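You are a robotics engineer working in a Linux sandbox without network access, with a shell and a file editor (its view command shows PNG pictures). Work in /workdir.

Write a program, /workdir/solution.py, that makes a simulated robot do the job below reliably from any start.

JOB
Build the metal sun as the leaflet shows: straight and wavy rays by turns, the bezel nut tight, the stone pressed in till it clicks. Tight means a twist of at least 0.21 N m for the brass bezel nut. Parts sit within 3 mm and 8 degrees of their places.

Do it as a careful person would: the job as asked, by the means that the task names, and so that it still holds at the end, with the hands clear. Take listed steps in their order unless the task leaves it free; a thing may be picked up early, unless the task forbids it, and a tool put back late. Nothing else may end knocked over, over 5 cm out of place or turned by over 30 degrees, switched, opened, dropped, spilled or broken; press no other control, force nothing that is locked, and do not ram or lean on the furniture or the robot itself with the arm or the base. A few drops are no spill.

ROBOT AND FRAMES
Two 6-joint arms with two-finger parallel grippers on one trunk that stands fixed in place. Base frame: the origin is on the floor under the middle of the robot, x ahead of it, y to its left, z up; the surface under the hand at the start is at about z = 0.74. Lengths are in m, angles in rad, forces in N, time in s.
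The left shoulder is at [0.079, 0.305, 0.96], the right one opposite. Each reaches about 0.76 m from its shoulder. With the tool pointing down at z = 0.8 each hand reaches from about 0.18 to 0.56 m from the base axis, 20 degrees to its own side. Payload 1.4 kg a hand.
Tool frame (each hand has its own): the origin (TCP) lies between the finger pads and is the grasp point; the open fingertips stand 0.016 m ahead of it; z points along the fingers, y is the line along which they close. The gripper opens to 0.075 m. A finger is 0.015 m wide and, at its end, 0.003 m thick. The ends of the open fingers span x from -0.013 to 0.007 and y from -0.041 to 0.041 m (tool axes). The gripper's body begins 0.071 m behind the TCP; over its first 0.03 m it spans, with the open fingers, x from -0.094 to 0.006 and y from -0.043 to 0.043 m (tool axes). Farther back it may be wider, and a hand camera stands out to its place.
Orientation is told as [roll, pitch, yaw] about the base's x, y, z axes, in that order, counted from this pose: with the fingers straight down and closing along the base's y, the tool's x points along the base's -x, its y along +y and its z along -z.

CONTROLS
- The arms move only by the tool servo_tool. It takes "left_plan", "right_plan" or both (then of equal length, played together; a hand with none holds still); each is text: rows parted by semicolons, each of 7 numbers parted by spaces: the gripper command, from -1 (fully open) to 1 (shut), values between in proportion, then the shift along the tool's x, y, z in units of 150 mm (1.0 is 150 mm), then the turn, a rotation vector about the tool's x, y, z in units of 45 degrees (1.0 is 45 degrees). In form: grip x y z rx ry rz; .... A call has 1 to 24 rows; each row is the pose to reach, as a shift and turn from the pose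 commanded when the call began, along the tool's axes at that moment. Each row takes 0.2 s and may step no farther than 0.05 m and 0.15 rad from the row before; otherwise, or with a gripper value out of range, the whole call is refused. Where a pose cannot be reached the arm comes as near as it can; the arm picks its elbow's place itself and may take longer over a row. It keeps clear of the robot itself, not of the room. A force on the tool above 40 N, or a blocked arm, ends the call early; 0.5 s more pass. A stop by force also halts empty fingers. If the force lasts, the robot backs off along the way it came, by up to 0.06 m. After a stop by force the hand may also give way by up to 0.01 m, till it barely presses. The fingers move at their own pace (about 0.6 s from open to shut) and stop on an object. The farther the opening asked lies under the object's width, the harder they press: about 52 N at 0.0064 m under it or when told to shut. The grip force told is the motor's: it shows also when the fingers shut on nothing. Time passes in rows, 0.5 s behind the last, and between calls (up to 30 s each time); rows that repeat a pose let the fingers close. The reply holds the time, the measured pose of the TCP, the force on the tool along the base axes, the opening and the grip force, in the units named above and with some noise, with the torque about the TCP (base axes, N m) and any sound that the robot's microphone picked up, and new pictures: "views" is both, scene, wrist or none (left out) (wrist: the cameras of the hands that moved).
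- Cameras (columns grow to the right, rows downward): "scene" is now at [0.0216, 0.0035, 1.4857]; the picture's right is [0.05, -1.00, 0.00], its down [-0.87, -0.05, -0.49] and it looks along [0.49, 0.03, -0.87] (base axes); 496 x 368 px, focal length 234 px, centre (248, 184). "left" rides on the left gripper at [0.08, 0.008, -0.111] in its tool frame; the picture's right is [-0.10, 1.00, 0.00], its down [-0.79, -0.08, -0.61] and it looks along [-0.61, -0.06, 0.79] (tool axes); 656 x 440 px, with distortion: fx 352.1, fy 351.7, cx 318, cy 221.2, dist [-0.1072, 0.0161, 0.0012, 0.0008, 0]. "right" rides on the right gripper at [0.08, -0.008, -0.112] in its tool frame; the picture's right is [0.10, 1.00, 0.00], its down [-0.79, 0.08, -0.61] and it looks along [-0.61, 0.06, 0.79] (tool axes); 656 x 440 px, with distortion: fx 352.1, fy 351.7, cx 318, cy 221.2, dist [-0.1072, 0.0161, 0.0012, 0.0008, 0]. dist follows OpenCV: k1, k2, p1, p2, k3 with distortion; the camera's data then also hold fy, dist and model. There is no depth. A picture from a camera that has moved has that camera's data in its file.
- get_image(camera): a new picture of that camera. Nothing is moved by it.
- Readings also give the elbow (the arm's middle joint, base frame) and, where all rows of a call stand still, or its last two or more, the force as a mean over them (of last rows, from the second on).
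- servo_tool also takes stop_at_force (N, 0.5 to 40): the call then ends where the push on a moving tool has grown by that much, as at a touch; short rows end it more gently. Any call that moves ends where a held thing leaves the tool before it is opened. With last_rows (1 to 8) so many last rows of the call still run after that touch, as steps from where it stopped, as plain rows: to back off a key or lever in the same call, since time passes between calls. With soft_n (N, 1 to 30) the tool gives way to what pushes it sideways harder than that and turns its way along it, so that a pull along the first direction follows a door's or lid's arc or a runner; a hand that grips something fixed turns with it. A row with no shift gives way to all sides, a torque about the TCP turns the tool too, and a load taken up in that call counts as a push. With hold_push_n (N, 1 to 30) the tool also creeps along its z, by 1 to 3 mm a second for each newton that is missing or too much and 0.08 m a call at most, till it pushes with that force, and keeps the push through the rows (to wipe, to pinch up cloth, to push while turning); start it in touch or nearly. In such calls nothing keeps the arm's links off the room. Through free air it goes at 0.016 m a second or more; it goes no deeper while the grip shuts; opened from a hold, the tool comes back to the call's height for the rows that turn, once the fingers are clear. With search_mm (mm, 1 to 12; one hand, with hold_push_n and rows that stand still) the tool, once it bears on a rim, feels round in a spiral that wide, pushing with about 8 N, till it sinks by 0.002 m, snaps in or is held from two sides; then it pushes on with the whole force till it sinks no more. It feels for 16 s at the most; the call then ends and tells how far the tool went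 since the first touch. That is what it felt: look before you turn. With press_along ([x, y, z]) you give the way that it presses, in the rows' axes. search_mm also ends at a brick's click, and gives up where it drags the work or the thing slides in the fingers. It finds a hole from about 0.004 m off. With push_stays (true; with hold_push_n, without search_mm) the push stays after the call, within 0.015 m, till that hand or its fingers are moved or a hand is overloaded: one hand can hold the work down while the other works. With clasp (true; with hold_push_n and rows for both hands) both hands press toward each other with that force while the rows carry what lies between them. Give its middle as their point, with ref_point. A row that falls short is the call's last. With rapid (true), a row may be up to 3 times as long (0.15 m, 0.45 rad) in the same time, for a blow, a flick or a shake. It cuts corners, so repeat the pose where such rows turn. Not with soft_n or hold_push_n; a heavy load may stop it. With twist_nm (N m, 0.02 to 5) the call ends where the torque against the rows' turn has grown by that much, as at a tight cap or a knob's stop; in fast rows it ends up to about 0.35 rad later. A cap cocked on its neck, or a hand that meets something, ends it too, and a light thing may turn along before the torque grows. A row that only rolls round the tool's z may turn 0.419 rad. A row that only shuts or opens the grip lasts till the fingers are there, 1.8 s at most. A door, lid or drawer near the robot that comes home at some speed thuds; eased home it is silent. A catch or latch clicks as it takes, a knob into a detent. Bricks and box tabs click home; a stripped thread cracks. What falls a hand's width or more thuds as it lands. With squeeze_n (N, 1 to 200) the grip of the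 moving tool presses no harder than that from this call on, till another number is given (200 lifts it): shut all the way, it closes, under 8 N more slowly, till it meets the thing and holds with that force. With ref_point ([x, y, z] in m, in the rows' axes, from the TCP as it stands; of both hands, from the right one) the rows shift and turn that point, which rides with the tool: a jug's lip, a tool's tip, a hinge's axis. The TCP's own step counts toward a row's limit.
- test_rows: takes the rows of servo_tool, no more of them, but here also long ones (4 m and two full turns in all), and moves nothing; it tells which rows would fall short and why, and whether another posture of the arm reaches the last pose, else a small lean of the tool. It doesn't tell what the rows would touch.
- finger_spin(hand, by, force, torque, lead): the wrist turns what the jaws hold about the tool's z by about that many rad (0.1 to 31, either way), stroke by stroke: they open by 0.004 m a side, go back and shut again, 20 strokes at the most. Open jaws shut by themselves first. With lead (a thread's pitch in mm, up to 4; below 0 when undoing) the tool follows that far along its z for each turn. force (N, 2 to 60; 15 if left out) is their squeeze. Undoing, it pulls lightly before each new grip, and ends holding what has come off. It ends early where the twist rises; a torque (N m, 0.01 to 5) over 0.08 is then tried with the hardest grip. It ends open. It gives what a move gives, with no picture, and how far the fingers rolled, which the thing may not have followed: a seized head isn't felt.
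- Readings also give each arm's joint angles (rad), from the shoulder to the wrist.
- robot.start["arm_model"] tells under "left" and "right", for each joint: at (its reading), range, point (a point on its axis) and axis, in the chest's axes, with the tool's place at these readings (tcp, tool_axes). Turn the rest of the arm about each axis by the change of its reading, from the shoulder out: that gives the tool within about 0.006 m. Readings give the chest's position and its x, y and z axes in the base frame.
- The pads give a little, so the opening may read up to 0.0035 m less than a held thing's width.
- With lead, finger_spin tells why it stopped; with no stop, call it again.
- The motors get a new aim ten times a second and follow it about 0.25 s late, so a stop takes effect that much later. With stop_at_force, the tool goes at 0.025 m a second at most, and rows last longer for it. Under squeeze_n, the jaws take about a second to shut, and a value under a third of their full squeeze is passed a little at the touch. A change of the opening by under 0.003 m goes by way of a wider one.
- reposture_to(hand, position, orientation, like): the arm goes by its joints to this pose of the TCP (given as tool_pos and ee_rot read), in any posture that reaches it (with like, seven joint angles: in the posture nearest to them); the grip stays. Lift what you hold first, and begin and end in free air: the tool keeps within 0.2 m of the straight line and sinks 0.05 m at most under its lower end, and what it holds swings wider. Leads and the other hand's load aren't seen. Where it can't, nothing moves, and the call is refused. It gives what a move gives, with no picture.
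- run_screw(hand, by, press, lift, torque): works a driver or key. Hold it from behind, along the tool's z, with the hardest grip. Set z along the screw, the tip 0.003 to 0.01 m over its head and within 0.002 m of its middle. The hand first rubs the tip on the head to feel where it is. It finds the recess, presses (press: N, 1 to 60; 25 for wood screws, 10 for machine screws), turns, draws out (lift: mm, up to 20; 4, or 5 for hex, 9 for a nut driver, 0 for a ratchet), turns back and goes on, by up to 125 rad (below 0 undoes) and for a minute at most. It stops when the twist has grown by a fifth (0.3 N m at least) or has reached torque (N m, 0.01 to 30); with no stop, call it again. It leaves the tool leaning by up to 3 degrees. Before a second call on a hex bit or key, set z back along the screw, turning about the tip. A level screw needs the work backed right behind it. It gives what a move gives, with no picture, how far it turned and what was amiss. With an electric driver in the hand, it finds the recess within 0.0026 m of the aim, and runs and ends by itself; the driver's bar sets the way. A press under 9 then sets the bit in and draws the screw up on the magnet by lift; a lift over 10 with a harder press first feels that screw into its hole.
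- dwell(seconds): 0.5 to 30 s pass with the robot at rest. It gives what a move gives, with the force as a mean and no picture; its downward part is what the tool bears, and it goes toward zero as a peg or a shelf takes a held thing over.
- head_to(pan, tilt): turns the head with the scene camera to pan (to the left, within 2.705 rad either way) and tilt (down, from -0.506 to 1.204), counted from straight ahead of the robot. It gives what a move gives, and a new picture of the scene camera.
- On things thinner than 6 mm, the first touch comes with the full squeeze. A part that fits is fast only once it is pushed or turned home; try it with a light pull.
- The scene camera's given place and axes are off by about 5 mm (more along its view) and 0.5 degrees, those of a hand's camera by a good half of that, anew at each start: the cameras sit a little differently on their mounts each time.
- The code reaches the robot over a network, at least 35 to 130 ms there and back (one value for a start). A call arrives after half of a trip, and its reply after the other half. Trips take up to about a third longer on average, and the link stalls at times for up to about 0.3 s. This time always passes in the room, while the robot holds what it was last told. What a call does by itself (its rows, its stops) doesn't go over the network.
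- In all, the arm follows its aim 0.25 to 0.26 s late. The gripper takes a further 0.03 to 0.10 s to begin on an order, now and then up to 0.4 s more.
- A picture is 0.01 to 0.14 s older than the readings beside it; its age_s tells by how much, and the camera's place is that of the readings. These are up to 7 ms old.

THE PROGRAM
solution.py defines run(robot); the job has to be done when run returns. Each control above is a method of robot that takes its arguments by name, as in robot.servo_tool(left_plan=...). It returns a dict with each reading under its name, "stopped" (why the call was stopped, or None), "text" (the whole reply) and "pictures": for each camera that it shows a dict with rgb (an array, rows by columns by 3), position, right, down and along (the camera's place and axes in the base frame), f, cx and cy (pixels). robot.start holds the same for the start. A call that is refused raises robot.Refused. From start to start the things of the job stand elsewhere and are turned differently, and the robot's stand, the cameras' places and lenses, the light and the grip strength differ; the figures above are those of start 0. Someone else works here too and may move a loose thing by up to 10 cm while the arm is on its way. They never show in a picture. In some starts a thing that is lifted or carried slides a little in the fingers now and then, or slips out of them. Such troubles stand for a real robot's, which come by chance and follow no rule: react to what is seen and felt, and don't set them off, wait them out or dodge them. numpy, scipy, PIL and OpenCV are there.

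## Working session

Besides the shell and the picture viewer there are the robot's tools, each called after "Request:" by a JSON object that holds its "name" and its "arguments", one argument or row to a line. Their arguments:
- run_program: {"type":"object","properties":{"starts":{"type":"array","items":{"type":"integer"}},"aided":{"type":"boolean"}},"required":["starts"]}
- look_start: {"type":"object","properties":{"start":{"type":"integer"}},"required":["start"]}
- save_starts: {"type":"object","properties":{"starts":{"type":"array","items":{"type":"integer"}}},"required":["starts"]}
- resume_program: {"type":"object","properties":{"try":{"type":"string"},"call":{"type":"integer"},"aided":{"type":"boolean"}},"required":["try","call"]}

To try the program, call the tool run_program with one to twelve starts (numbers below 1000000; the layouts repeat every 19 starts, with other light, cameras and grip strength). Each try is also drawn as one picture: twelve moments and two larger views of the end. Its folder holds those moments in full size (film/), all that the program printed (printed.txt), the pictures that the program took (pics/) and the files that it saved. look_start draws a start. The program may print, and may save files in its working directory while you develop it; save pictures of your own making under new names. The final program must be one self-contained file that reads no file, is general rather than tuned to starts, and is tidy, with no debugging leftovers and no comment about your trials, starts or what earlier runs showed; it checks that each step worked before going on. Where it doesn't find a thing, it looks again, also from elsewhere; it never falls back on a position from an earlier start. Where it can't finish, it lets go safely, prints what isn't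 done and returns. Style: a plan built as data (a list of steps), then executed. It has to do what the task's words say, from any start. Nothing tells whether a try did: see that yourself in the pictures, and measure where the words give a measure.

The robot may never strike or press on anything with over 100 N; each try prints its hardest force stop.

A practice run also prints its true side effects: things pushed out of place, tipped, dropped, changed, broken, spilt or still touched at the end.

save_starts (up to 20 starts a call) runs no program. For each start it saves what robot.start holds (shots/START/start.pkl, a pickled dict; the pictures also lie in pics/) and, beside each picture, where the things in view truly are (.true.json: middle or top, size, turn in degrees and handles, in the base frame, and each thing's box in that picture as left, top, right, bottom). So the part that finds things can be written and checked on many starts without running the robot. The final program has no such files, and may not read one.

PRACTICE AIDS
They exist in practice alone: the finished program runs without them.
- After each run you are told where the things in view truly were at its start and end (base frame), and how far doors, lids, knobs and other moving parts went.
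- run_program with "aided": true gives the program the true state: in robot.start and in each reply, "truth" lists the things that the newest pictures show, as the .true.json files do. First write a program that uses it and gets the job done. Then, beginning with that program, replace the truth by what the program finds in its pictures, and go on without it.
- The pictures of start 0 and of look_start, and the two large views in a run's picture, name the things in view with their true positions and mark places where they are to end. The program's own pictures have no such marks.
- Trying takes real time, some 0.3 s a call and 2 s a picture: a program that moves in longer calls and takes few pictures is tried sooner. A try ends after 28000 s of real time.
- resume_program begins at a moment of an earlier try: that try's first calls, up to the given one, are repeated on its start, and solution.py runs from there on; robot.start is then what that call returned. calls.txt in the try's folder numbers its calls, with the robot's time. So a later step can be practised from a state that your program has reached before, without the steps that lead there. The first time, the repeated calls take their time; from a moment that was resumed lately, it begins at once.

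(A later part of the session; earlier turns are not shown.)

```bash
cd /workdir && cat src/i_work.py
```

```text
# ---------------------------------------------------------------- the work

class Workshop:
    """What is known of the table, and the skills that change it."""

    def __init__(self, robot):
        self.robot, self.calibration = robot, Calibration()
        self.hands = [Hand(robot, side, self.calibration) for side in SIDES]
        self.parts = [Part(kind) for kind in ("hub", "plate", "nut", "stone") + RAYS * 5]
        self.hub = self.parts[0]
        self.offset = np.zeros(2)      # from the head camera's idea of a place to the hands'
        self.view = self.site = self.builder = self.inspector = None
        self.glances = 0
        self.twist = 0.0               # how tight the nut is (N m)
        self.ready = self.clicked = self.finished = False

    def loose(self, *kinds):
        return [p for p in self.parts[1:] if p.place is None and p.pose is not None and p.kind in (kinds or NAMES)]

    def built(self):
        return [p for p in self.parts if p.place is not None]

    def has(self, kind, pocket=None):
        return any(p.kind == kind and pocket in (None, pocket_of(p.place)) for p in self.built())

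    def router(self, *without):
        return Router(self.hands, self.view, [p for p in self.parts if p.pose is not None and p not in without])

    def use(self, hand):
        for other in self.hands:
            if other is not hand:
                other.park()
        return hand

    def park(self):
        self.use(None)

    def lose(self, part):
        part.pose = part.place = None
        self.calibration.forget(part)

    # ---- looking

    def look_at(self, xy, hand=None, turn=0.0, height=0.075):
        """Hold a hand's camera over a place; returns the hand and its picture."""
        hand = self.use(hand or min(self.hands, key=lambda h: norm(xy - h.arm.base)))
        outward, router = bearing(xy - hand.arm.base), self.router()
        for lean, short, yaw in itertools.product((0, 10, 20, 28, 35), (0, 0.02), (turn, 0)):
            tool = on_table(xy, outward + yaw, height + 0.016) @ shift(-short - lean * 2.4 * MM) @ pointing(0, lean * DEG)
            if router.room(hand, tool) > 0.08:
                hand.opening = hand.FULL_OPENING
                hand.travel(tool)
                return hand, hand.look()
        raise Failure("a place on the table can't be looked at")

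    def measure(self, hand, picture, part, xy, radius):
        """Measure a part where it should be; if it isn't there, it has to be sought anew."""
        if not measure(hand, picture, part, xy, radius, [p.xy for p in self.parts if p.pose is not None and p is not part]):
            self.lose(part)
            raise Failure("the %s isn't where it should be" % NAMES[part.kind])

    def identify(self, spot, wanted):
        """Look closely at a spot; if one of the wanted parts lies there, note its pose."""
        self.glances += 1
        hand, picture = self.look_at(spot.xy, turn=(0, 1.0, -1.0)[self.glances % 3])
        for kind in spot.kinds:
            part = next((p for p in wanted if p.kind == kind and p.pose is None), None)
            taken = [p.xy for p in self.parts if p.pose is not None]
            if part and measure(hand, picture, part, spot.xy, max(spot.size, 0.04), taken):
                return part
        return None

    def survey(self):
        """Check with the head camera that all lies where it's thought to; find what doesn't."""
        self.park()
        reply = self.robot.head_to(pan=0.0, tilt=1.05)
        self.view = TableView(Picture(reply["pictures"]["scene"]), self.offset)
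        spots, pairs = list(self.view.spots), []
        for part in self.loose() + [self.hub] * (self.hub.pose is not None):
            spot = min(self.view.spots, key=lambda s: norm(s.xy - part.xy) - s.size)
            if norm(spot.xy - part.xy) > max(0.022, spot.size - 0.03):
                self.lose(part)
            elif spot in spots:
                spots.remove(spot)
                pairs += [part.xy - spot.xy] if spot.size < 0.055 else []
        for spot in sorted(spots, key=lambda s: s.xy[1]) + self.view.spots:
            missing = [p for p in self.parts if p.pose is None]
            part = self.identify(spot, missing) if missing else None
            pairs += [part.xy - spot.xy] if part else []
        self.offset = self.offset + (np.median(pairs, axis=0) if len(pairs) > 2 else 0)
        self.view = TableView(Picture(reply["pictures"]["scene"]), self.offset)
        Hand.note("survey", len(self.view.spots), (self.offset * 1e3).round(1), [p.kind for p in self.parts if p.pose is None])
        missing = [NAMES[p.kind] for p in self.parts if p.pose is None]
        if missing:
            raise Failure("not found: " + ", ".join(missing))

    def sun(self, without=None):
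        """The hub and what is built into it, as one shape."""
        return Shape.joined([(self.hub.shape, np.eye(4))] + [(p.shape, p.place) for p in self.built() if p is not without])

    def note_sun(self, where):
        self.hub.pose = where
        for part in self.built():
            part.pose = where @ part.place

    def track_sun(self, picture, loosely=False):
        """Fit the hub with all that is built into it, from where it was last seen."""
        sun, guess = self.sun(), inv(picture.camera) @ levelled(self.hub.pose)
        spread = [0.004, 0.004, 0.002, 0.01, 0.01, 0.03 if loosely else 0.01]
        fit = picture.fit(sun, guess, spread, WIDE)
        for x, y in [(1, 0), (-1, 0), (0, 1), (0, -1)] if fit.share < 0.8 else []:
            fit = max(fit, picture.fit(sun, guess @ shift(0.005 * x, 0.005 * y), spread, WIDE), key=lambda f: f.score)
        for angle in np.r_[1:13, -12:0] * 3 * DEG if fit.share < 0.65 else []:
            fit = max(fit, picture.fit(sun, guess @ spin(angle), spread, WIDE), key=lambda f: f.score)
        Hand.note("sun", mmdeg(as_vector(inv(self.hub.pose) @ picture.camera @ fit.pose)), round(fit.share, 2), int(fit.score))
        if fit.share < 0.55:
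            raise Failure("the sun isn't where it was")
        self.note_sun(picture.camera @ fit.pose)
        return fit.pose

    def seating(self, picture, hub, part):
        """A built-in part's pose in the hub's frame as the picture shows it, and the share of its edges found."""
        behind = [(self.sun(without=part), hub)]
        if part.kind in RAYS:
            fit = picture.fit(part.shape, hub @ part.place, spread_of(part.kind, 0.002, 0.001, 0.02, 0.04), WIDE[2:], behind)
        else:
            spread = spread_of(part.kind, 0.001 if part.kind == "stone" else 1e-5, 0.003, 0.02, 0)
            fit = max((picture.fit(part.shape, hub @ shift(z=z * MM) @ part.place, spread, FINE * 2, behind)
                       for z in (-1, 0, 1)), key=lambda f: f.score)
        Hand.note("sits", part.kind, mmdeg(as_vector(inv(proper_place(part)) @ inv(hub) @ fit.pose)), round(fit.share, 2))
        return inv(hub) @ fit.pose, fit.share

    def inspect(self, hand, turn=0.0):
        """Measure the sun from above, and how each part sits in it; returns those that don't sit well."""
        self.inspector, picture = self.look_at(self.hub.xy, hand, turn)
        hub, built, amiss = self.track_sun(picture, loosely=True), self.built(), []
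        if built and all(p.kind in RAYS for p in built):
            rays = Shape.joined([(p.shape, p.place) for p in built])
            hub = picture.fit(self.hub.shape, hub, [0.002, 0.002, 0.001, 0.005, 0.005, 0.02], FINE, [(rays, hub)]).pose
        for part in built:
            place, share = self.seating(picture, hub, part)
            if share < (0.6 if part.kind in RAYS else 0.4) or not sits_well(part, place):
                amiss.append(part)
            elif part.kind in RAYS:
                part.place = place
        self.note_sun(picture.camera @ hub)
        return amiss

    # ---- handling loose parts

    def take(self, part, grasp, where):
        """Pick a part up, unless it's no longer as planned for; `where` is its pose, turned to suit the grasp."""
        hand, router = self.use(grasp.hand), self.router(part)
        gap = router.finger_gap(part.kind, where @ grasp.tool)
        hand.opening = min(WIDTHS[part.kind] + np.clip(gap + 0.008, 0.007, 0.018), hand.FULL_OPENING)
        hand.travel(shift(z=0.03) @ where @ grasp.tool)
        self.measure(hand, hand.look(), part, part.xy, 0.04)
        planned, where = where, part.pose if part.kind in RAYS else pose(part.pose[:3, 3], where[:3, :3])
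        change = as_vector(inv(planned) @ where)
        if norm(change[:2]) > 0.012 or abs(change[5]) > 0.15 or hand.room(where @ grasp.tool) < 0.02:
            return False
        hand.descend(where @ grasp.tool, within=1.3 * MM, tries=3)
        hand.grip(0)
        self.calibration.forget(part)
        Hand.note("take", hand.side[0], part.kind, int(grasp.lean / DEG), "B" * grasp.backward, hand.width)
        if abs(hand.width - WIDTHS[part.kind] + 0.0015) > 0.003:
            self.lose(part)
            raise Failure("the fingers didn't close on the " + NAMES[part.kind])
        hand.part, hand.held = part, inv(hand.tool) @ part.pose
        hand.held[1, 3] = (inv(grasp.tool) @ inv(where) @ part.pose)[1, 3]
        hand.move(shift(z=0.012) @ hand.tool, step=0.006)
        return True

    def holding_at(self, hand, where, tool):
        """The tool's pose that has the held part level at `where`; a round part keeps the tool's heading."""
        if hand.part.kind not in RAYS:
            where = where @ spin(yaw_of(inv(where) @ tool @ hand.held))
        return where @ inv(hand.held)

    def carry_to(self, hand, tool):
        hand.follow(self.router(hand.part).carrying_way(hand, tool))

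    def let_go(self, hand):
        hand.grip(hand.width + 0.011)
        hand.part = hand.held = None
        hand.move(shift(z=0.03) @ hand.tool, step=0.008)

    def put_down(self, hand, where, tool):
        """Set the held part on the table and look where it has come to lie."""
        part = hand.part
        self.carry_to(hand, shift(z=0.015) @ self.holding_at(hand, where, tool))
        hand.move(shift(z=-0.003) @ self.holding_at(hand, where, tool), step=0.004)
        part.pose = levelled(hand.tool @ hand.held)
        self.let_go(hand)
        self.measure(hand, hand.look(), part, part.xy, 0.025)

    def put_away(self, hand):
        """Set the held part down at the handiest free place."""
        kind, router = hand.part.kind, self.router(hand.part)
        places, cramped = router.free_places(kind, self.site[:2, 3])
        places = turns(kind, places)
        costs = router.costs(Grasp(hand, inv(hand.held), 0, False), kind, places) + cramped[:, None]
        costs += 10 * norm(places[..., :2, 3] - hand.tool[:2, 3])
        where = places[np.unravel_index(costs.argmin(), costs.shape)]
        self.put_down(hand, where, where @ inv(hand.held))

    def recover(self):
        """Get the hands empty and clear of the table after a step has failed."""
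        for hand in self.hands:
            if hand.part:
                hand.grip(0)
                if hand.width > 0.6 * WIDTHS[hand.part.kind]:
                    self.put_away(hand)
                else:
                    self.lose(hand.part)
            if hand.opening == 0:
                self.let_go(hand)

    def rake(self, part):
        """Draw a part that can't be grasped towards the robot with a fingertip."""
        hand, first, last = self.router(part).best_rake(part)
        self.measure(*self.look_at(part.xy, hand, height=0.055), part, part.xy, 0.04)
        hand, first, last = self.router(part).best_rake(part)
        Hand.note("rake", hand.side[0], part.kind, (first[:3, 3] * 1e3).round(), (last[:3, 3] * 1e3).round(), np.arccos(-first[2, 2]) / DEG)
        self.use(hand).opening = 0
        hand.travel(shift(z=0.025) @ first)
        hand.descend(shift(z=0.003) @ first, drop=0.015, within=2.5 * MM, tries=2)
        self.calibration.forget(part)
        hand.move(first, last, step=0.006)
        back = (first - last)[:2, 3]
        hand.move(shift(*(0.01 * back / norm(back)), 0.02) @ last, step=0.008)
        near = part.xy - 0.6 * back
        self.measure(*self.look_at(near, hand), part, near, 0.05)

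    def fetch(self, part, target, aside=False):
        """Get a part into a hand that can set it on the target, or with aside only out of the site.

        Returns that hand and the planned pose of its tool.
        """
        for _ in range(10):
            router = self.router(part)
            cost, grasp, here, there, final = router.next_move(
                part, router.goal(part.kind, target, self.builder), self.site[:2, 3], aside)
            if np.isinf(cost):
                self.rake(part)
                continue
            if final and part is not self.hub and self.inspector is not grasp.hand:
                self.inspect(grasp.hand)
            if not self.take(part, grasp, here):
                continue
            if final:
                return grasp.hand, there @ grasp.tool
            self.put_down(grasp.hand, there, there @ grasp.tool)
            if aside:
                return None
        raise Failure("the %s can't be brought to its place" % NAMES[part.kind])

    # ---- building

    def line_up(self, hand, place, tool, clear):
        """Hold the part `clear` above its place in the sun, as the camera sees both; returns its height."""
        points = np.array([(-0.014, 0, 0), (0, 0, 0)]) * (hand.part.kind in RAYS)
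        self.carry_to(hand, shift(z=clear + 0.008) @ self.holding_at(hand, self.hub.pose @ place, tool))
        for attempt in range(8):
            picture = hand.look()
            measure_held(hand, picture)
            self.track_sun(picture)
            miss = inv(self.hub.pose @ place) @ hand.tool @ hand.held
            Hand.note("MISS", mmdeg(as_vector(miss)))
            sideways = (carry(miss, points) - points)[:, :2] * [0.5 if hand.part.kind in RAYS else 1, 1]
            if attempt and norm(sideways).max() < (0.6 + attempt / 15) * MM:
                break
            hand.descend(shift(z=clear) @ self.holding_at(hand, self.hub.pose @ place, tool), within=0.6 * MM)
        return miss[2, 3]

    def set_in(self, hand, place, tool, clear):
        """Lower the held part into its place; if it comes to rest too high, try a little to the side."""
        for x, y in (0, 0), (0, 0), (0.5, 0.9), (0.5, -0.9), (-0.8, 0), (0.5, 1.7), (0.5, -1.7):
            height, start = self.line_up(hand, place @ shift(x * MM, y * MM), tool, clear), hand.tool[2, 3]
            hand.sink(height + 0.005)
            Hand.note("SUNK", x, y, round(height * 1e3, 1), round((start - hand.tool[2, 3]) * 1e3, 1), hand.reply[hand.side + "_force"])
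            if start - hand.tool[2, 3] > height - 0.0025:
                return
            hand.move(shift(z=start + 0.004 - hand.tool[2, 3]) @ hand.tool, step=0.005)
        raise Failure("the %s doesn't go into its place" % NAMES[hand.part.kind])

    def confirm(self, hand, part, place):
        """Let go, and check that the part sits in its place."""
        self.let_go(hand)
        part.place = place
        self.check(hand)

    def check(self, hand):
        """Look the sun over; what doesn't sit well in three views counts as loose again, unless it's shut in."""
        amiss = self.built()
        for turn in 0, 1.0, -1.0:
            amiss = [p for p in self.inspect(hand, turn) if p in amiss] if amiss else []
        top = max(p.place[2, 3] for p in self.built())
        for part in amiss:
            if part.place[2, 3] > top - 0.004 and not self.clicked:
                self.lose(part)
        if amiss:
            raise Failure("not seated: " + ", ".join(NAMES[p.kind] for p in amiss))

    def prepare(self):
        """Choose where to build, bring everything within reach, clear the site and set the hub there."""
        for _ in range(8):
            far = [p for p in self.loose() + [self.hub] if np.isinf(self.router(p).taking_cost(p.kind, p.pose))]
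            if not far:
                break
            self.rake(min(far, key=lambda p: p.xy[0]))
        if self.site is None:
            self.site, self.builder = self.router(*self.parts).choose_site(self.hub, self.loose())
            Hand.note("site", self.builder.side, self.site[:2, 3])
        self.clear_site()
        if norm(self.hub.xy - self.site[:2, 3]) > 0.008:
            hand, tool = self.fetch(self.hub, self.site)
            self.put_down(hand, self.site, tool)
        for turn in 1.0, -1.0, 0:
            self.measure(*self.look_at(self.hub.xy, self.builder, turn), self.hub, self.hub.xy, 0.02)
        self.site, self.inspector, self.ready = on_table(self.hub.xy, yaw_of(self.site)), self.builder, True

    def clear_site(self):
        while True:
            inside = [p for p in self.loose() if in_site(p, self.site[:2, 3])]
            if not inside:
                return
            part = min(inside, key=lambda p: self.router(p).taking_cost(p.kind, p.pose))
            self.fetch(part, self.site @ PLACES.get(part.kind, seat(0)), aside=True)

    def add_ray(self, kind, pocket):
        self.clear_site()
        target = levelled(self.hub.pose) @ seat(pocket)

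        def effort(part):
            router = self.router(part)
            finish = router.goal(kind, target, self.builder)
            return min([4.0] + [router.costs(g, kind, part.pose) + finish(g)[0] for g in Grasp.all(self.hands, kind)]) \
                + norm(part.xy - self.hub.xy)

        part = min(self.loose(kind), key=effort)
        hand, tool = self.fetch(part, target)
        self.set_in(hand, seat(pocket) @ shift(0.4 * MM), tool, 0.0095)
        self.confirm(hand, part, seat(pocket))

    def add_plate(self):
        part, = self.loose("plate")
        self.clear_site()
        hand, tool = self.fetch(part, levelled(self.hub.pose) @ PLACES["plate"])
        self.set_in(hand, PLACES["plate"], tool, 0.025)
        self.confirm(hand, part, PLACES["plate"])

    def over_stud(self, height, turn):
        """The builder's tool upright on the stud's axis, its fingertips this high over the table."""
        outward = bearing(self.hub.xy - self.builder.arm.base)
        return on_table(self.hub.xy, outward + turn, height + 0.016) @ pointing()

    def start_nut(self):
        """Set the nut on the stud and turn it till a light pull shows that the thread has caught."""
        nut, = self.loose("nut")
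        hand, _ = self.fetch(nut, levelled(self.hub.pose) @ PLACES["nut"])
        for _ in range(4):
            hand.sink(self.line_up(hand, PLACES["nut"], self.over_stud(0, STROKE / 2), 0.012) - THREAD + 0.003)
            hand.screw(self.hub.xy, STROKE)
            hand.exert(0)
            low = hand.tool[2, 3]
            hand.exert(-6)
            rise = hand.tool[2, 3] - low
            hand.exert(0)
            Hand.note("PULL", round(rise * 1e3, 1), hand.reply[hand.side + "_force"])
            if rise < 0.0025:
                nut.place = shift(z=THREAD - PITCH * STROKE / (2 * np.pi)) @ PLACES["nut"]
                return self.let_go(hand)
        raise Failure("the nut doesn't catch on the stud")

    def grip_nut(self, nut, turn):
        """Measure how high the nut stands on the stud, and close the builder's fingers on it."""
        hand = self.use(self.builder)
        hand.opening = WIDTHS["nut"] + 0.018
        hand.travel(self.over_stud(nut.place[2, 3] + 0.018, turn), 0.04)
        picture = hand.look()
        place, share = self.seating(picture, self.track_sun(picture, loosely=True), nut)
        if share < 0.4:
            self.lose(nut)
            raise Failure("the nut isn't on the stud")
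        nut.place = shift(z=place[2, 3])
        hand.descend(self.over_stud(place[2, 3] + 0.0045, turn), within=1.2 * MM, tries=3)
        hand.grip(0)
        if abs(hand.width - WIDTHS["nut"] + 0.0015) > 0.003:
            raise Failure("the fingers didn't close on the nut")
        return hand

    def tighten_nut(self):
        """Run the nut down stroke by stroke, then tighten it with a push that keeps the sun from spinning."""
        nut, idle, resisted = self.parts[2], [0.05], False
        for _ in range(24):
            hand = self.grip_nut(nut, STROKE / 2)
            gap = nut.place[2, 3] - PLACES["nut"][2, 3]
            if gap < (2.5 if resisted else 0.6) * MM:
                hand.exert(HOLD_DOWN)
                felt = []
                for twist in np.arange(0.45, 1.5, 0.06):
                    felt.append(hand.exert(HOLD_DOWN, twist) - np.median(idle))
                    if len(felt) > 2 and np.mean(felt[-3:]) > 1.6 * TIGHT:
                        break
                self.twist = max(np.convolve(felt, np.ones(3) / 3, "valid"))
                Hand.note("TWIST", np.round(felt, 2), np.round(idle, 2), hand.q[5])
                resisted = True
            else:
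                idle.append(hand.screw(self.hub.xy, STROKE))
                resisted = bool(hand.reply["stopped"])
                nut.place = shift(z=-PITCH * STROKE / (2 * np.pi) * (not resisted)) @ nut.place
            hand.exert(0)
            hand.grip(WIDTHS["nut"] + 0.018)
            if self.twist > 1.25 * TIGHT:
                nut.place = PLACES["nut"]
                return self.let_go(hand)
        raise Failure("the nut doesn't get tight")

    def add_stone(self):
        stone, = self.loose("stone")
        hand, tool = self.fetch(stone, levelled(self.hub.pose) @ PLACES["stone"])
        height, hand.heard = self.line_up(hand, PLACES["stone"], tool, 0.008), ""
        hand.sink(height - 0.001)
        hand.exert(6)
        hand.exert(0)
        self.clicked = hand.heard_click()
        self.confirm(hand, stone, PLACES["stone"])

    def press_stone(self):
        """Press on the stone's top with shut fingertips, harder and harder, till it clicks."""
        hand, top = self.use(self.builder), PLACES["stone"][2, 3] + 0.015
        hand.opening, hand.heard = 0, ""
        hand.travel(self.over_stud(top + 0.02, 0))
        self.track_sun(hand.look(), loosely=True)
        hand.descend(self.over_stud(top + 0.007, 0), within=0.8 * MM)
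        hand.sink(0.007)
        for push in range(4, 25, 4):
            hand.exert(push)
            Hand.note("  press", push, hand.reply[hand.side + "_force"])
            if hand.heard_click():
                break
        hand.exert(0)
        self.clicked = hand.heard_click()
        self.let_go(hand)
        if not self.clicked:
            self.check(hand)
            raise Failure("the stone hasn't clicked")

    def last_look(self):
        self.check(self.builder)
        self.finished = True


TIGHT, HOLD_DOWN = 0.21, 12.0                       # N m, N
THREAD, PITCH, STROKE = 7 * MM, 1.25 * MM, 2.85     # the nut's travel, and the turn of one stroke
PLACES = {"plate": shift(z=7.7 * MM), "nut": shift(z=20.7 * MM), "stone": shift(z=33 * MM)}


def pocket_of(place):
    return round(yaw_of(place) * 5 / np.pi) % 10


def proper_place(part):
    return seat(pocket_of(part.place)) if part.kind in RAYS else PLACES[part.kind]


def sits_well(part, place):
    miss = as_vector(inv(proper_place(part)) @ place)
    return norm(miss[:2]) < 2.6 * MM and miss[2] < 2.5 * MM and norm(miss[3:]) < 6 * DEG
```

```bash
cd /workdir && cat src/z_plan.py dbg.py x3.py build.sh lib.py sub.py lg.sh; cat ti.py; ls; ls runs | tail -30
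```

```text
# ---------------------------------------------------------------- the plan

@dataclass
class Step:
    title: str
    skill: Callable     # does the step, or raises Failure
    done: Callable      # tells whether the step is done
    arguments: tuple = ()


PLAN = [
    Step("set the hub where it can be worked on", Workshop.prepare, lambda shop: shop.ready),
    *(Step("put a %s ray into pocket %d" % (kind, pocket + 1), Workshop.add_ray, Workshop.has, (kind, pocket))
      for first, kind in enumerate(RAYS) for pocket in range(first, 10, 2)),
    Step("put the face plate on", Workshop.add_plate, lambda shop: shop.has("plate")),
    Step("start the bezel nut on the stud", Workshop.start_nut, lambda shop: shop.has("nut")),
    Step("screw the bezel nut tight", Workshop.tighten_nut, lambda shop: shop.twist > 1.25 * TIGHT),
    Step("set the stone on the bezel", Workshop.add_stone, lambda shop: shop.has("stone")),
    Step("press the stone in till it clicks", Workshop.press_stone, lambda shop: shop.clicked),
    Step("look the finished sun over", Workshop.last_look, lambda shop: shop.finished),
]
ATTEMPTS = 8


def build(shop):
    """Work on the first step that isn't done, till none is left; returns those that are left."""
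    attempts = Counter()
    while True:
        left = [step for step in PLAN if not step.done(shop, *step.arguments)]
        if not left or attempts[left[0].title] == ATTEMPTS:
            return left
        step = left[0]
        attempts[step.title] += 1
        try:
            Hand.note("=====", step.title, shop.robot.mark(shop, step.title))
            shop.recover()
            shop.survey()
            if not step.done(shop, *step.arguments):
                step.skill(shop, *step.arguments)
        except Failure as trouble:
            print("Trouble (%s): %s." % (step.title, trouble))
            Hand.note("TROUBLE", trouble)


def run(robot):
    shop = Workshop(robot)
    left = build(shop)
    for finish in shop.recover, shop.park:
        try:
            finish()
        except Failure as trouble:
            print("Trouble (getting the hands clear): %s." % trouble)
    if left:
        print("Not done: %s." % "; ".join(step.title for step in left))
    else:
        print("The sun is built: the nut is tightened with %.2f N m, and the stone has clicked." % shop.twist)


# ---- development wrapper
import pickle as _pk
np.set_printoptions(suppress=True, linewidth=200, precision=3)
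_F = open('dbg.txt', 'w')
def mmdeg(v): return np.r_[v[:3]*1e3, v[3:]/DEG].round(1)
def note(*a): print(*a, file=_F, flush=True)
Hand.note = staticmethod(note)
class Spy:
    def __init__(s, robot):
        s.r = robot; s.start = robot.start; s.Refused = robot.Refused; s.log = [('start', {}, robot.start)]; s.states = {}
        if 'arm_model' not in s.start: s.start['arm_model'] = _pk.load(open('/workdir/shots/0/start.pkl', 'rb'))['arm_model']
    def __getattr__(s, name):
        def f(**k):
            r = getattr(s.r, name)(**k); s.log.append((name, k, r))
            known = ('stopped', 'text', 'clock', 'pictures', 'chest', 'head', 'left_', 'right_', 'truth', 'taken', 'stops so far', 'hardest press')
            extra = {a: b for a, b in r.items() if not a.startswith(known) and 'joints allow' not in a}
            if r.get('stopped') or extra or name not in ('servo_tool', 'get_image'): note('#', len(s.log)-1, name, r.get('stopped'), extra)
            if name == 'get_image': note('# pic', len(s.log)-1)
            return r
        return f
    def save(s): _pk.dump(s.log, open('log.pkl', 'wb')); _pk.dump(s.states, open('states.pkl', 'wb'))
    def mark(s, shop, title): s.states[len(s.log)-1] = (title, snapshot(shop)); return len(s.log)-1
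KIND={'sun hub':'hub','straight brass ray':'straight','wavy copper ray':'wavy','copper face plate':'plate','brass bezel nut':'nut','turquoise centre stone':'stone'}

def snapshot(shop):
    P=shop.parts; c=shop.calibration
    return copy.deepcopy(dict(parts=[(p.kind,p.pose,p.place) for p in P],flags=dict(ready=shop.ready,twist=shop.twist,clicked=shop.clicked),offset=shop.offset,site=shop.site,builder=shop.builder and shop.builder.side,state=c.state,cover=c.cover,
        slots={(k if isinstance(k,str) else P.index(k)):v for k,v in c.slots.items()},
        hands=[dict(mount=h.mount,mount_fits=h.mount_fits,aim=h.aim,opening=h.opening,held=h.held,part=h.part and P.index(h.part)) for h in shop.hands]))
def restore(shop,S):
    P=shop.parts; c=shop.calibration
    for p,(k,a,b) in zip(P,S['parts']): p.pose,p.place=a,b
    shop.offset,shop.site,c.state,c.cover=S['offset'],S['site'],S['state'],S['cover']
    shop.__dict__.update(S.get('flags',dict(ready=True)))
    shop.builder=next((h for h in shop.hands if h.side==S['builder']),None)
    c.slots={(k if isinstance(k,str) else P[k]):v for k,v in S['slots'].items()}
    for h,d in zip(shop.hands,S['hands']):
        h.__dict__.update(d); h.part=None if d['part'] is None else P[d['part']]
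def truths(robot,kind):
    for n,k,r in robot.log[::-1]:
        t=[(t['centre'],t['yaw'],t['tilt']) for t in r.get('truth',[]) if KIND.get(t['name'])==kind]
        if t: return t
    return []
_run=run
def run(robot):
    robot=Spy(robot)
    try: _run(robot)
    finally: robot.save()
cd /workdir; cat src/[a-z]_*.py dbg.py $1 > solution.py
import pickle,glob,time,numpy as np
np.set_printoptions(suppress=True,linewidth=200,precision=3)
for _f in sorted(glob.glob('/workdir/src/[a-z]_*.py')): exec(compile(open(_f).read(),_f,'exec'))
def save(ims,fn,cols=4):
    h=max(i.shape[0] for i in ims); w=max(i.shape[1] for i in ims)
    W=np.zeros((h*((len(ims)+cols-1)//cols),w*cols,3),np.uint8)
    for k,i in enumerate(ims):
        if i.ndim==2: i=np.dstack([i]*3)
        W[(k//cols)*h:(k//cols)*h+i.shape[0],(k%cols)*w:(k%cols)*w+i.shape[1]]=np.clip(i,0,255)
    cv2.imwrite(fn,W[...,::-1])
def draw(p,items,s=2,pad=15,crop=True,size=None):
    U=[p.project(carry(M,sh.points[sh.edges_seen(inv(M)[:3,3])])) for sh,M in items]; uv=np.concatenate(U)
    x0,y0=np.maximum(uv.min(0)-pad,0).astype(int); x1,y1=np.minimum(uv.max(0)+pad,p.rgb.shape[1::-1]).astype(int)
    if not crop or x1<=x0 or y1<=y0: x0=y0=0; y1,x1=p.rgb.shape[:2]
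    if size: s=size/max(x1-x0,y1-y0)
    im=cv2.resize(p.rgb[y0:y1,x0:x1],None,fx=s,fy=s,interpolation=cv2.INTER_CUBIC)
    for u,col in zip(U,[(255,0,255),(0,255,255),(0,255,0),(0,0,255)]*9):
        for a,b in (u[p.shows(u)]-[x0,y0]+.5)*s-.5: cv2.circle(im,(int(round(a)),int(round(b))),0,col,-1)
    return im
KIND={'sun hub':'hub','straight brass ray':'straight','wavy copper ray':'wavy','copper face plate':'plate','brass bezel nut':'nut','turquoise centre stone':'stone'}
def true_pose(t):
    k=KIND[t['name']]; off={'straight':(.0282,0),'wavy':(.0232,.0015)}.get(k,(0,0))
    return on_table(t['centre'][:2],t['yaw']*DEG,t['foot_top_z'][0]-.74)@shift(-off[0],-off[1])
def read_tool(r,h): return pose(r[h+'_tool_pos'],Rotation.from_euler('xyz',r[h+'_ee_rot']).as_matrix()@DOWN)
def mmdeg(v): return np.r_[v[:3]*1e3,v[3:]/DEG].round(1)
def replay_pic(run,i,L=None):
    """Picture of call i with a nominal camera, the last reply, and the side"""
    L=L or pickle.load(open(f'runs/{run}/log.pkl','rb')); side,data=list(L[i][2]['pictures'].items())[0]
    r=next(l[2] for l in L[i::-1] if 'left_tool_pos' in l[2]); p=Picture(data)
    if side!='scene': p.hide(jaws(r[side+'_gripper_width']),inv(Hand.MOUNTS[side]),6)
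    return p,r,side
def sightings(what,runs='*'):
    for f in sorted(glob.glob(f'v/set_018_start{runs}.pkl')):
        S=[e for e in pickle.load(open(f,'rb')) if e['what'] in what]; L=pickle.load(open(f"runs/{f[6:-4]}/log.pkl","rb"))
        for e in S:
            e['data']=L[e['call']][2]['pictures'][e['side']]; e['truth']=L[e['call']][2]['truth']; yield e
def pic_of(e):
    p=Picture(e['data']); p.camera=e['camera']; p.hide(jaws(e['width']),inv(e['mount'])); return p
def sun_of(e): return Shape.joined([(SHAPES['hub'],np.eye(4))]+[(SHAPES[k],m) for k,m in e['built']])
def sub(f,a,b):
    f='/workdir/src/'+f if '/' not in f else f
    s=open(f).read(); assert s.count(a)==1,(f,a,s.count(a)); open(f,'w').write(s.replace(a,b))
def between(f,a,z,b):
    """replace from the start of a up to (not including) z"""
    f='/workdir/src/'+f if '/' not in f else f
    s=open(f).read(); assert s.count(a)==1,(f,a,s.count(a)); i=s.index(a); j=s.index(z,i+1) if z else len(s)
    open(f,'w').write(s[:i]+b+s[j:])
#!/bin/sh
# lg.sh RUN_START [from-pattern-number] : condensed log
grep -v -E '^(descend|# pic|measure|held|sun|# [0-9]+ head_to|survey 1)' runs/$1/dbg.txt | cut -c1-220
# locate regression
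import sys,collections
from lib import *
R=collections.defaultdict(list); t0=time.time(); n=0
for e in sightings(('measure',),sys.argv[1]):
    if e['run'].endswith(('t15','t11')) and e['call']>260 : continue
    p=pic_of(e); part=Part(e['kind'],e['expected']); f=locate(p,part,e['xy'],e['radius'],e['taken']); n+=1
    T=[(true_pose(t),t['tilt']) for t in e['truth'] if KIND.get(t['name'])==e['kind']]
    T=[(t,tl) for t,tl in T if norm(Part(e['kind'],t).xy-e['xy'])<e['radius']*1.2+.015 and all(norm(Part(e['kind'],t).xy-o)>.022 for o in e['taken'])]
    if f is None:
        if T: print('none',e['run'],e['call'],e['kind'],e['ok'],T[0][1])
        continue
    s=p.camera@f.pose; good=any(norm(s[:2,3]-t[:2,3])<.028 and (e['kind'] not in RAYS or abs(wrap(yaw_of(s)-yaw_of(t)))<.15) for t,_ in T)
    R[e['kind'],good].append(f.share)
    if good and f.share<.78 or not good and f.share>.5 or not good and T: print('good' if good else 'BAD ',e['run'],e['call'],e['kind'],e['ok'],round(f.share,2),int(f.score),round(s[2,3]*1e3),[tl for t,tl in T])
print((time.time()-t0)/n,n)
for k,v in sorted(R.items()): print(k,len(v),np.percentile(v,[0,5,50,95,100]).round(2))
__pycache__
build.sh
dbg.py
devlib.py
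e1.py
e2.py
e3.py
e4.py
e5.py
f1.py
f2.py
f3.py
f4.py
f5.py
f6.py
f7.py
f8.py
f9.py
fit0.py
hubfits.pkl
kin.py
lg.sh
lib.py
mksnap.py
mont.py
obs006.pkl
pics
pv.py
replay.py
runs
shapefit.py
shots
solution.py
src
src_018
start0
straight_obs.pkl
sub.py
t1.py
t2.py
t3.py
t4.py
t4b.py
t5.py
ta.py
tb.py
tc.py
td.py
te.py
tf.py
tg.py
th.py
ti.py
truth.py
truth_all.txt
v
vis0.py
wavy_obs.pkl
x1.py
x2.py
x3.py
x4.py
x5.py
x6.py
x7.py
x8.py
009_start0
009_start3
010_start0
010_start1
010_start3
010_start8
011_start0
011_start5
012_start0
012_start13
012_start14
012_start3
012_start8
013_start3
014_start3
015_start3
016_start3
017_start13
018_start1
018_start10
018_start11
018_start12
018_start15
018_start16
018_start2
018_start4
018_start5
018_start6
018_start7
018_start9
```

```bash
cd /workdir; for s in 5 6 9 11 15 2; do echo "=== $s"; grep -n -E 'TROUBLE' runs/018_start$s/dbg.txt | cut -c1-160 | head -12; done; cat replay.py tc.py | head -80
```

```text
=== 5
485:TROUBLE not seated: straight ray
495:TROUBLE not found: straight ray
505:TROUBLE not found: straight ray
515:TROUBLE not found: straight ray
522:TROUBLE the straight ray isn't where it should be
532:TROUBLE not found: straight ray
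542:TROUBLE not found: straight ray
552:TROUBLE not found: straight ray
=== 6
138:TROUBLE the sun isn't where it was
148:TROUBLE a pose is out of the right arm's reach
164:TROUBLE the sun isn't where it was
350:TROUBLE the wavy ray isn't where it should be
359:TROUBLE a pose is out of the right arm's reach
=== 9
631:TROUBLE the sun isn't where it was
646:TROUBLE the sun isn't where it was
661:TROUBLE the sun isn't where it was
676:TROUBLE the sun isn't where it was
691:TROUBLE the sun isn't where it was
706:TROUBLE the sun isn't where it was
720:TROUBLE the sun isn't where it was
735:TROUBLE the sun isn't where it was
=== 11
106:TROUBLE the straight ray isn't where it should be
253:TROUBLE not found: stone
265:TROUBLE not found: stone
277:TROUBLE not found: stone
289:TROUBLE not found: stone
301:TROUBLE not found: stone
313:TROUBLE not found: stone
325:TROUBLE not found: stone
337:TROUBLE not found: stone
=== 15
40:TROUBLE the hub isn't where it should be
51:TROUBLE the left arm was stopped: stopped in row 10 (left hand): the held thing left the tool; the commanded pose is now the measured one
66:TROUBLE not found: hub, straight ray, wavy ray
81:TROUBLE not found: hub, straight ray, wavy ray
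96:TROUBLE not found: hub, straight ray, wavy ray
111:TROUBLE not found: hub, straight ray, wavy ray
126:TROUBLE not found: hub, straight ray, wavy ray
141:TROUBLE not found: hub, straight ray, wavy ray
=== 2
237:TROUBLE the straight ray doesn't go into its place
import pickle,os,sys,numpy as np
class Stop(BaseException): pass
def replay(run,upto,hook=None):
    """runs the try's own solution.py on its log, stopping when call `upto`+1 is asked for; returns namespace, shop"""
    L=pickle.load(open(f'/workdir/runs/{run}/log.pkl','rb')); ns={'__name__':'sol'}; cwd=os.getcwd(); os.chdir('/tmp')
    sys.modules['sol']=type(sys)('sol'); ns=sys.modules['sol'].__dict__
    exec(compile(open(f'/workdir/runs/{run}/solution.py').read(),'sol','exec'),ns)
    class Fake:
        start=L[0][2]; i=0
        class Refused(Exception): pass
        def __getattr__(s,name):
            def f(**k):
                if hook: hook(Fake.i,ns,box[0])
                Fake.i+=1
                if Fake.i>upto: raise Stop
                assert L[Fake.i][0]==name,(Fake.i,name); return L[Fake.i][2]
            return f
    box=[]; W=ns['Workshop']; old=W.__init__
    def init(s,r): old(s,r); box.append(s)
    W.__init__=init; ns['Spy'].save=lambda s:None
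    look=ns['Hand'].look
    def lk(h): ns['LAST']=(h,look(h)); return ns['LAST'][1]
    ns['Hand'].look=lk
    try: ns['run'](Fake())
    except Stop: pass
    os.chdir(cwd); return ns,box[0]
# collect sightings from replays: v/set_RUN.pkl
import sys,pickle,numpy as np
import replay as R
out=[]
run=sys.argv[1]
def hook(i,ns,shop):
    if 'hooked' not in ns:
        ns['hooked']=1; oldh=ns['measure_held']; oldm=ns['measure']; olds=ns['Workshop'].track_sun
        def base(what,picture):
            hand=ns['LAST'][0]
            e=dict(what=what,run=run,call=hook.i+1,camera=picture.camera.copy(),mount=hand.mount.copy(),width=hand.width,side=hand.side,hub=None if shop.hub.pose is None else shop.hub.pose.copy(),built=[(p.kind,p.place.copy()) for p in shop.built()],
                   held=hand.part and (hand.part.kind,hand.held.copy()),others=[(p.kind,p.pose.copy()) for p in shop.loose()])
            out.append(e); return e
        def mh(hand,picture):
            e=base('held',picture); e['first']=hand.held is not getattr(hand,'_last',None); oldh(hand,picture); e['after']=hand.held.copy(); hand._last=hand.held
        def m(hand,picture,part,xy,radius,taken=()):
            e=base('measure',picture); e.update(kind=part.kind,xy=xy,radius=radius,taken=taken,expected=part.pose); e['ok']=oldm(hand,picture,part,xy,radius,taken); e['after']=part.pose; return e['ok']
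        def ts(s,picture,loosely=False):
            e=base('sun',picture); e['ok']=False; r=olds(s,picture,loosely); e['ok']=True; e['after']=r; return r
        ns['measure_held']=mh; ns['measure']=m; ns['Workshop'].track_sun=ts
    hook.i=i
try: R.replay(run,10000,hook)
except Exception as e: print(run,'ended',repr(e)[:100])
pickle.dump(out,open(f'/workdir/v/set_{run}.pkl','wb')); print(run,len(out))
```

View /workdir/start0/pics/000_scene.png

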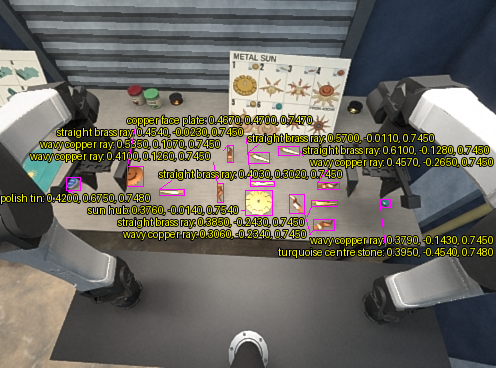

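```bash
cd /workdir && ls -lt t?.py | head -8; cat tg.py th.py; grep -h -o "'heard': '[^']*'" runs/018_*/dbg.txt | sort | uniq -c; grep -h -E "TWIST" runs/018_*/dbg.txt | cut -c1-250; grep -H -E "pop" runs/018_*/dbg.txt
```

```text
-rw-r--r-- 1 agent agent  887 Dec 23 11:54 te.py
-rw-r--r-- 1 agent agent 1187 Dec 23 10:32 ti.py
-rw-r--r-- 1 agent agent 2149 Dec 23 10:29 th.py
-rw-r--r-- 1 agent agent  708 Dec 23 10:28 tg.py
-rw-r--r-- 1 agent agent 1536 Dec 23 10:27 tf.py
-rw-r--r-- 1 agent agent 1598 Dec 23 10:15 tc.py
-rw-r--r-- 1 agent agent 1076 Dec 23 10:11 td.py
-rw-r--r-- 1 agent agent  679 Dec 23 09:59 tb.py
from lib import *
ims=[]
for run in '4','7','10','12':
    E=[e for e in sightings(('sun',),run) if e['ok'] and any(k=='nut' for k,m in e['built']) and not any(k=='stone' for k,m in e['built']) and not e['held']]
    for e in (E[1],E[-2]):
        p=pic_of(e); t=[t for t in e['truth'] if 'nut' in t['name']][0]; z=t['foot_top_z'][0]-.74
        rays=Shape.joined([(SHAPES[k],m) for k,m in e['built'] if k in RAYS]); hub=p.fit(rays,e['after'],[.004,.004,.004,.02,.02,.02],FINE,[(SHAPES['plate'],e['after']@PLACES['plate'])]).pose
        print(run,e['call'],z,mmdeg(as_vector(inv(e['after'])@hub)),t['size'])
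        ims.append(draw(p,[(SHAPES['nut'],hub@shift(z=z))],size=400,pad=14))
save(ims,'v/a.png',4)
from lib import *
def acc(p,M,rs,zs):
    size,ang=gradients(p.rgb); pl,n,w=p.edges; E=np.zeros(size.shape+(2,),np.float32)
    ui,vi=np.round(pl).astype(int).T; tree=cKDTree(pl)
    eye=inv(M)[:3,3]; a0=bearing(eye); t=a0+np.arange(48)*2*np.pi/48
    Rr,Z,T=np.meshgrid(rs,zs,t); P=np.stack([Rr*np.cos(T),Rr*np.sin(T),Z],-1)*MM; Q=P+1e-4*np.stack([-np.sin(T),np.cos(T),0*T],-1)
    uv=p.project(carry(M,P)); al=p.project(carry(M,Q))-uv; al/=norm(al)[...,None]; ac=al[...,::-1]*[-1,1]
    d,j=tree.query(uv); off=((pl[j]-uv)*ac).sum(-1)
    return (d<1.3)*(np.abs((n[j]*ac).sum(-1))>.9)*np.exp(-2*off**2)*w[j]*p.shows(uv.reshape(-1,2)).reshape(d.shape)
A={k:[] for k in ('nut','plate','stone')}
G={'nut':(np.arange(11,18,.15),np.arange(-2,19,.2)),'plate':(np.arange(15,48,.3),np.arange(-2,16,.3)),'stone':(np.arange(8,15,.15),np.arange(-2,17,.2))}
for e in sightings(('sun',)):
    ks=[k for k,m in e['built']]
    if not e['ok'] or e['held'] or 'plate' not in ks or e['run'].endswith('t9') and e['call']>560: continue
    p=pic_of(e); kind='stone' if 'stone' in ks else 'nut' if 'nut' in ks else 'plate'
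    t=[t for t in e['truth'] if KIND.get(t['name'])==kind][0]; z=t['centre'][2]-.74-{'nut':.008,'plate':.0065,'stone':.0075}[kind]; z=(z+t['foot_top_z'][0]-.74)/2
    A[kind].append(acc(p,e['after']@shift(z=z),*G[kind]))
    if kind!='plate' and e['call']%3==0: A['plate'].append(acc(p,e['after']@shift(z=.0077),*G['plate']))
ims=[]
for k,v in A.items():
    v=np.mean(v,0); print(k,len(A[k])); rs,zs=G[k]
    m=np.dstack([v[...,sl].mean(-1) for sl in (np.r_[0:7,42:48],np.r_[9:16,33:40],np.r_[18:31])])
    W,H=480,640; im=cv2.resize(np.clip(m/.5,0,1)[::-1]*255,(W,H),interpolation=cv2.INTER_LINEAR).astype(np.uint8).copy()
    for r in range(int(rs[0])+1,int(rs[-1])+1,3 if k=='plate' else 1):
        x=int((np.interp(r,rs,np.arange(len(rs)))+.5)*W/len(rs)); im[::6,x]=200; cv2.putText(im,str(r),(x,H-4),0,.45,(255,255,255),1)
    for z in range(0,int(zs[-1])+1,2):
        y=H-int((np.interp(z,zs,np.arange(len(zs)))+.5)*H/len(zs)); im[y,::6]=200; cv2.putText(im,str(z),(2,y),0,.45,(255,255,255),1)
    ims.append(im)
save(ims,'v/a.png',3)
      1 'heard': 'pop'
      7 'heard': 'snap'
TWIST [-0.02 -0.01  0.04  0.    0.02  0.06  0.03  0.02  0.02  0.05  0.02  0.02  0.    0.04  0.02  0.11  0.24  0.34] [0.05 0.11 0.04 0.05 0.04 0.05 0.03 0.07 0.07 0.02 0.06 0.04] -0.033
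TWIST [0.06 0.13 0.15 0.23 0.3  0.37 0.39] [0.05 0.11 0.04 0.05 0.04 0.05 0.03 0.07 0.07 0.02 0.06 0.04] -1.232
TWIST [-0.01  0.01  0.02  0.01  0.02  0.02  0.   -0.01 -0.02 -0.01  0.02  0.04  0.03  0.01  0.02  0.03  0.05  0.03] [0.05 0.07 0.06 0.07 0.04 0.06 0.07 0.02 0.06 0.05 0.05] 0.112
TWIST [ 0.    0.03  0.04  0.03 -0.01  0.    0.02 -0.01  0.02  0.03  0.    0.03  0.07  0.    0.04 -0.01  0.03  0.04] [0.05 0.07 0.06 0.07 0.04 0.06 0.07 0.02 0.06 0.05 0.05] 0.119
TWIST [-0.01  0.01 -0.01  0.02  0.06  0.   -0.03 -0.01  0.06  0.    0.07  0.19  0.26  0.33  0.41  0.43] [0.05 0.07 0.06 0.07 0.04 0.06 0.07 0.02 0.06 0.05 0.05] -0.34
TWIST [0.14 0.11 0.19 0.17 0.19 0.23 0.28 0.25 0.27 0.3  0.32 0.37 0.42] [ 0.05  0.05  0.09  0.06  0.07  0.07  0.07  0.08  0.04  0.06  0.05  0.06 -0.05] 1.103
TWIST [0.12 0.15 0.17 0.15 0.22 0.23 0.24 0.31 0.3  0.37 0.38] [ 0.05  0.1   0.06  0.07  0.07  0.06  0.02  0.11  0.07  0.04  0.04  0.04 -0.08] 1.035
TWIST [0.07 0.1  0.19 0.19 0.19 0.21 0.2  0.23 0.3  0.31 0.36 0.35] [ 0.05  0.07  0.08  0.04  0.06  0.    0.06  0.03  0.06  0.07  0.04  0.07 -0.1 ] 1.178
TWIST [ 0.02  0.02 -0.02  0.05  0.02 -0.02 -0.02  0.02  0.04  0.12  0.12  0.05  0.08  0.08  0.08  0.02  0.04  0.08] [0.05 0.08 0.07 0.09 0.02 0.06 0.07 0.06 0.05 0.08] 0.028
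TWIST [ 0.04  0.04  0.01  0.04  0.01 -0.01 -0.02  0.02 -0.02  0.04  0.01 -0.01 -0.01  0.01  0.04  0.01  0.04  0.02] [0.05 0.08 0.07 0.09 0.02 0.06 0.07 0.06 0.05 0.08] 0.14
TWIST [ 0.02 -0.01  0.02  0.02  0.02  0.02 -0.01  0.02  0.05  0.04 -0.02  0.01  0.04  0.02  0.02  0.01  0.01 -0.02] [0.05 0.08 0.07 0.09 0.02 0.06 0.07 0.06 0.05 0.08] 0.119
TWIST [-0.04 -0.02  0.02  0.01 -0.02  0.01  0.02  0.04  0.01  0.02  0.11  0.08  0.04  0.01 -0.01  0.02  0.02  0.05] [0.05 0.08 0.07 0.09 0.02 0.06 0.07 0.06 0.05 0.08] 0.101
TWIST [0.06 0.04 0.02 0.01 0.02 0.01 0.04 0.05 0.06 0.11 0.12 0.2  0.22 0.3  0.38 0.4 ] [0.05 0.08 0.07 0.09 0.02 0.06 0.07 0.06 0.05 0.08] -0.398
TWIST [ 0.   -0.07 -0.02  0.02  0.04 -0.04  0.01 -0.01 -0.01  0.01  0.03  0.    0.01  0.02 -0.02 -0.01  0.02  0.01] [0.05 0.07 0.06 0.07 0.07 0.06 0.02 0.02 0.07 0.03 0.09] 0.206
TWIST [-0.01 -0.03 -0.01 -0.03  0.02  0.   -0.03  0.02  0.02  0.   -0.03 -0.03  0.   -0.05 -0.03 -0.01 -0.02 -0.03] [0.05 0.07 0.06 0.07 0.07 0.06 0.02 0.02 0.07 0.03 0.09] 0.187
TWIST [-0.02  0.   -0.01  0.    0.01  0.   -0.05  0.   -0.03 -0.01  0.02  0.04  0.18  0.24  0.32  0.4   0.39] [0.05 0.07 0.06 0.07 0.07 0.06 0.02 0.02 0.07 0.03 0.09] -0.131
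TWIST [-0.01 -0.   -0.03 -0.01 -0.01 -0.    0.01  0.01  0.04  0.01  0.01  0.02  0.04 -0.02 -0.01 -0.02  0.04 -0.01] [0.05 0.05 0.07 0.03 0.07 0.03 0.08 0.07 0.07 0.04] 0.182
TWIST [-0.04  0.01  0.02 -0.   -0.    0.04  0.12  0.13  0.22  0.26  0.28  0.36  0.18  0.1   0.1   0.13  0.07  0.07] [0.05 0.05 0.07 0.03 0.07 0.03 0.08 0.07 0.07 0.04] -0.096
runs/018_start2/dbg.txt:# 668 servo_tool None {'heard': 'pop'}
```

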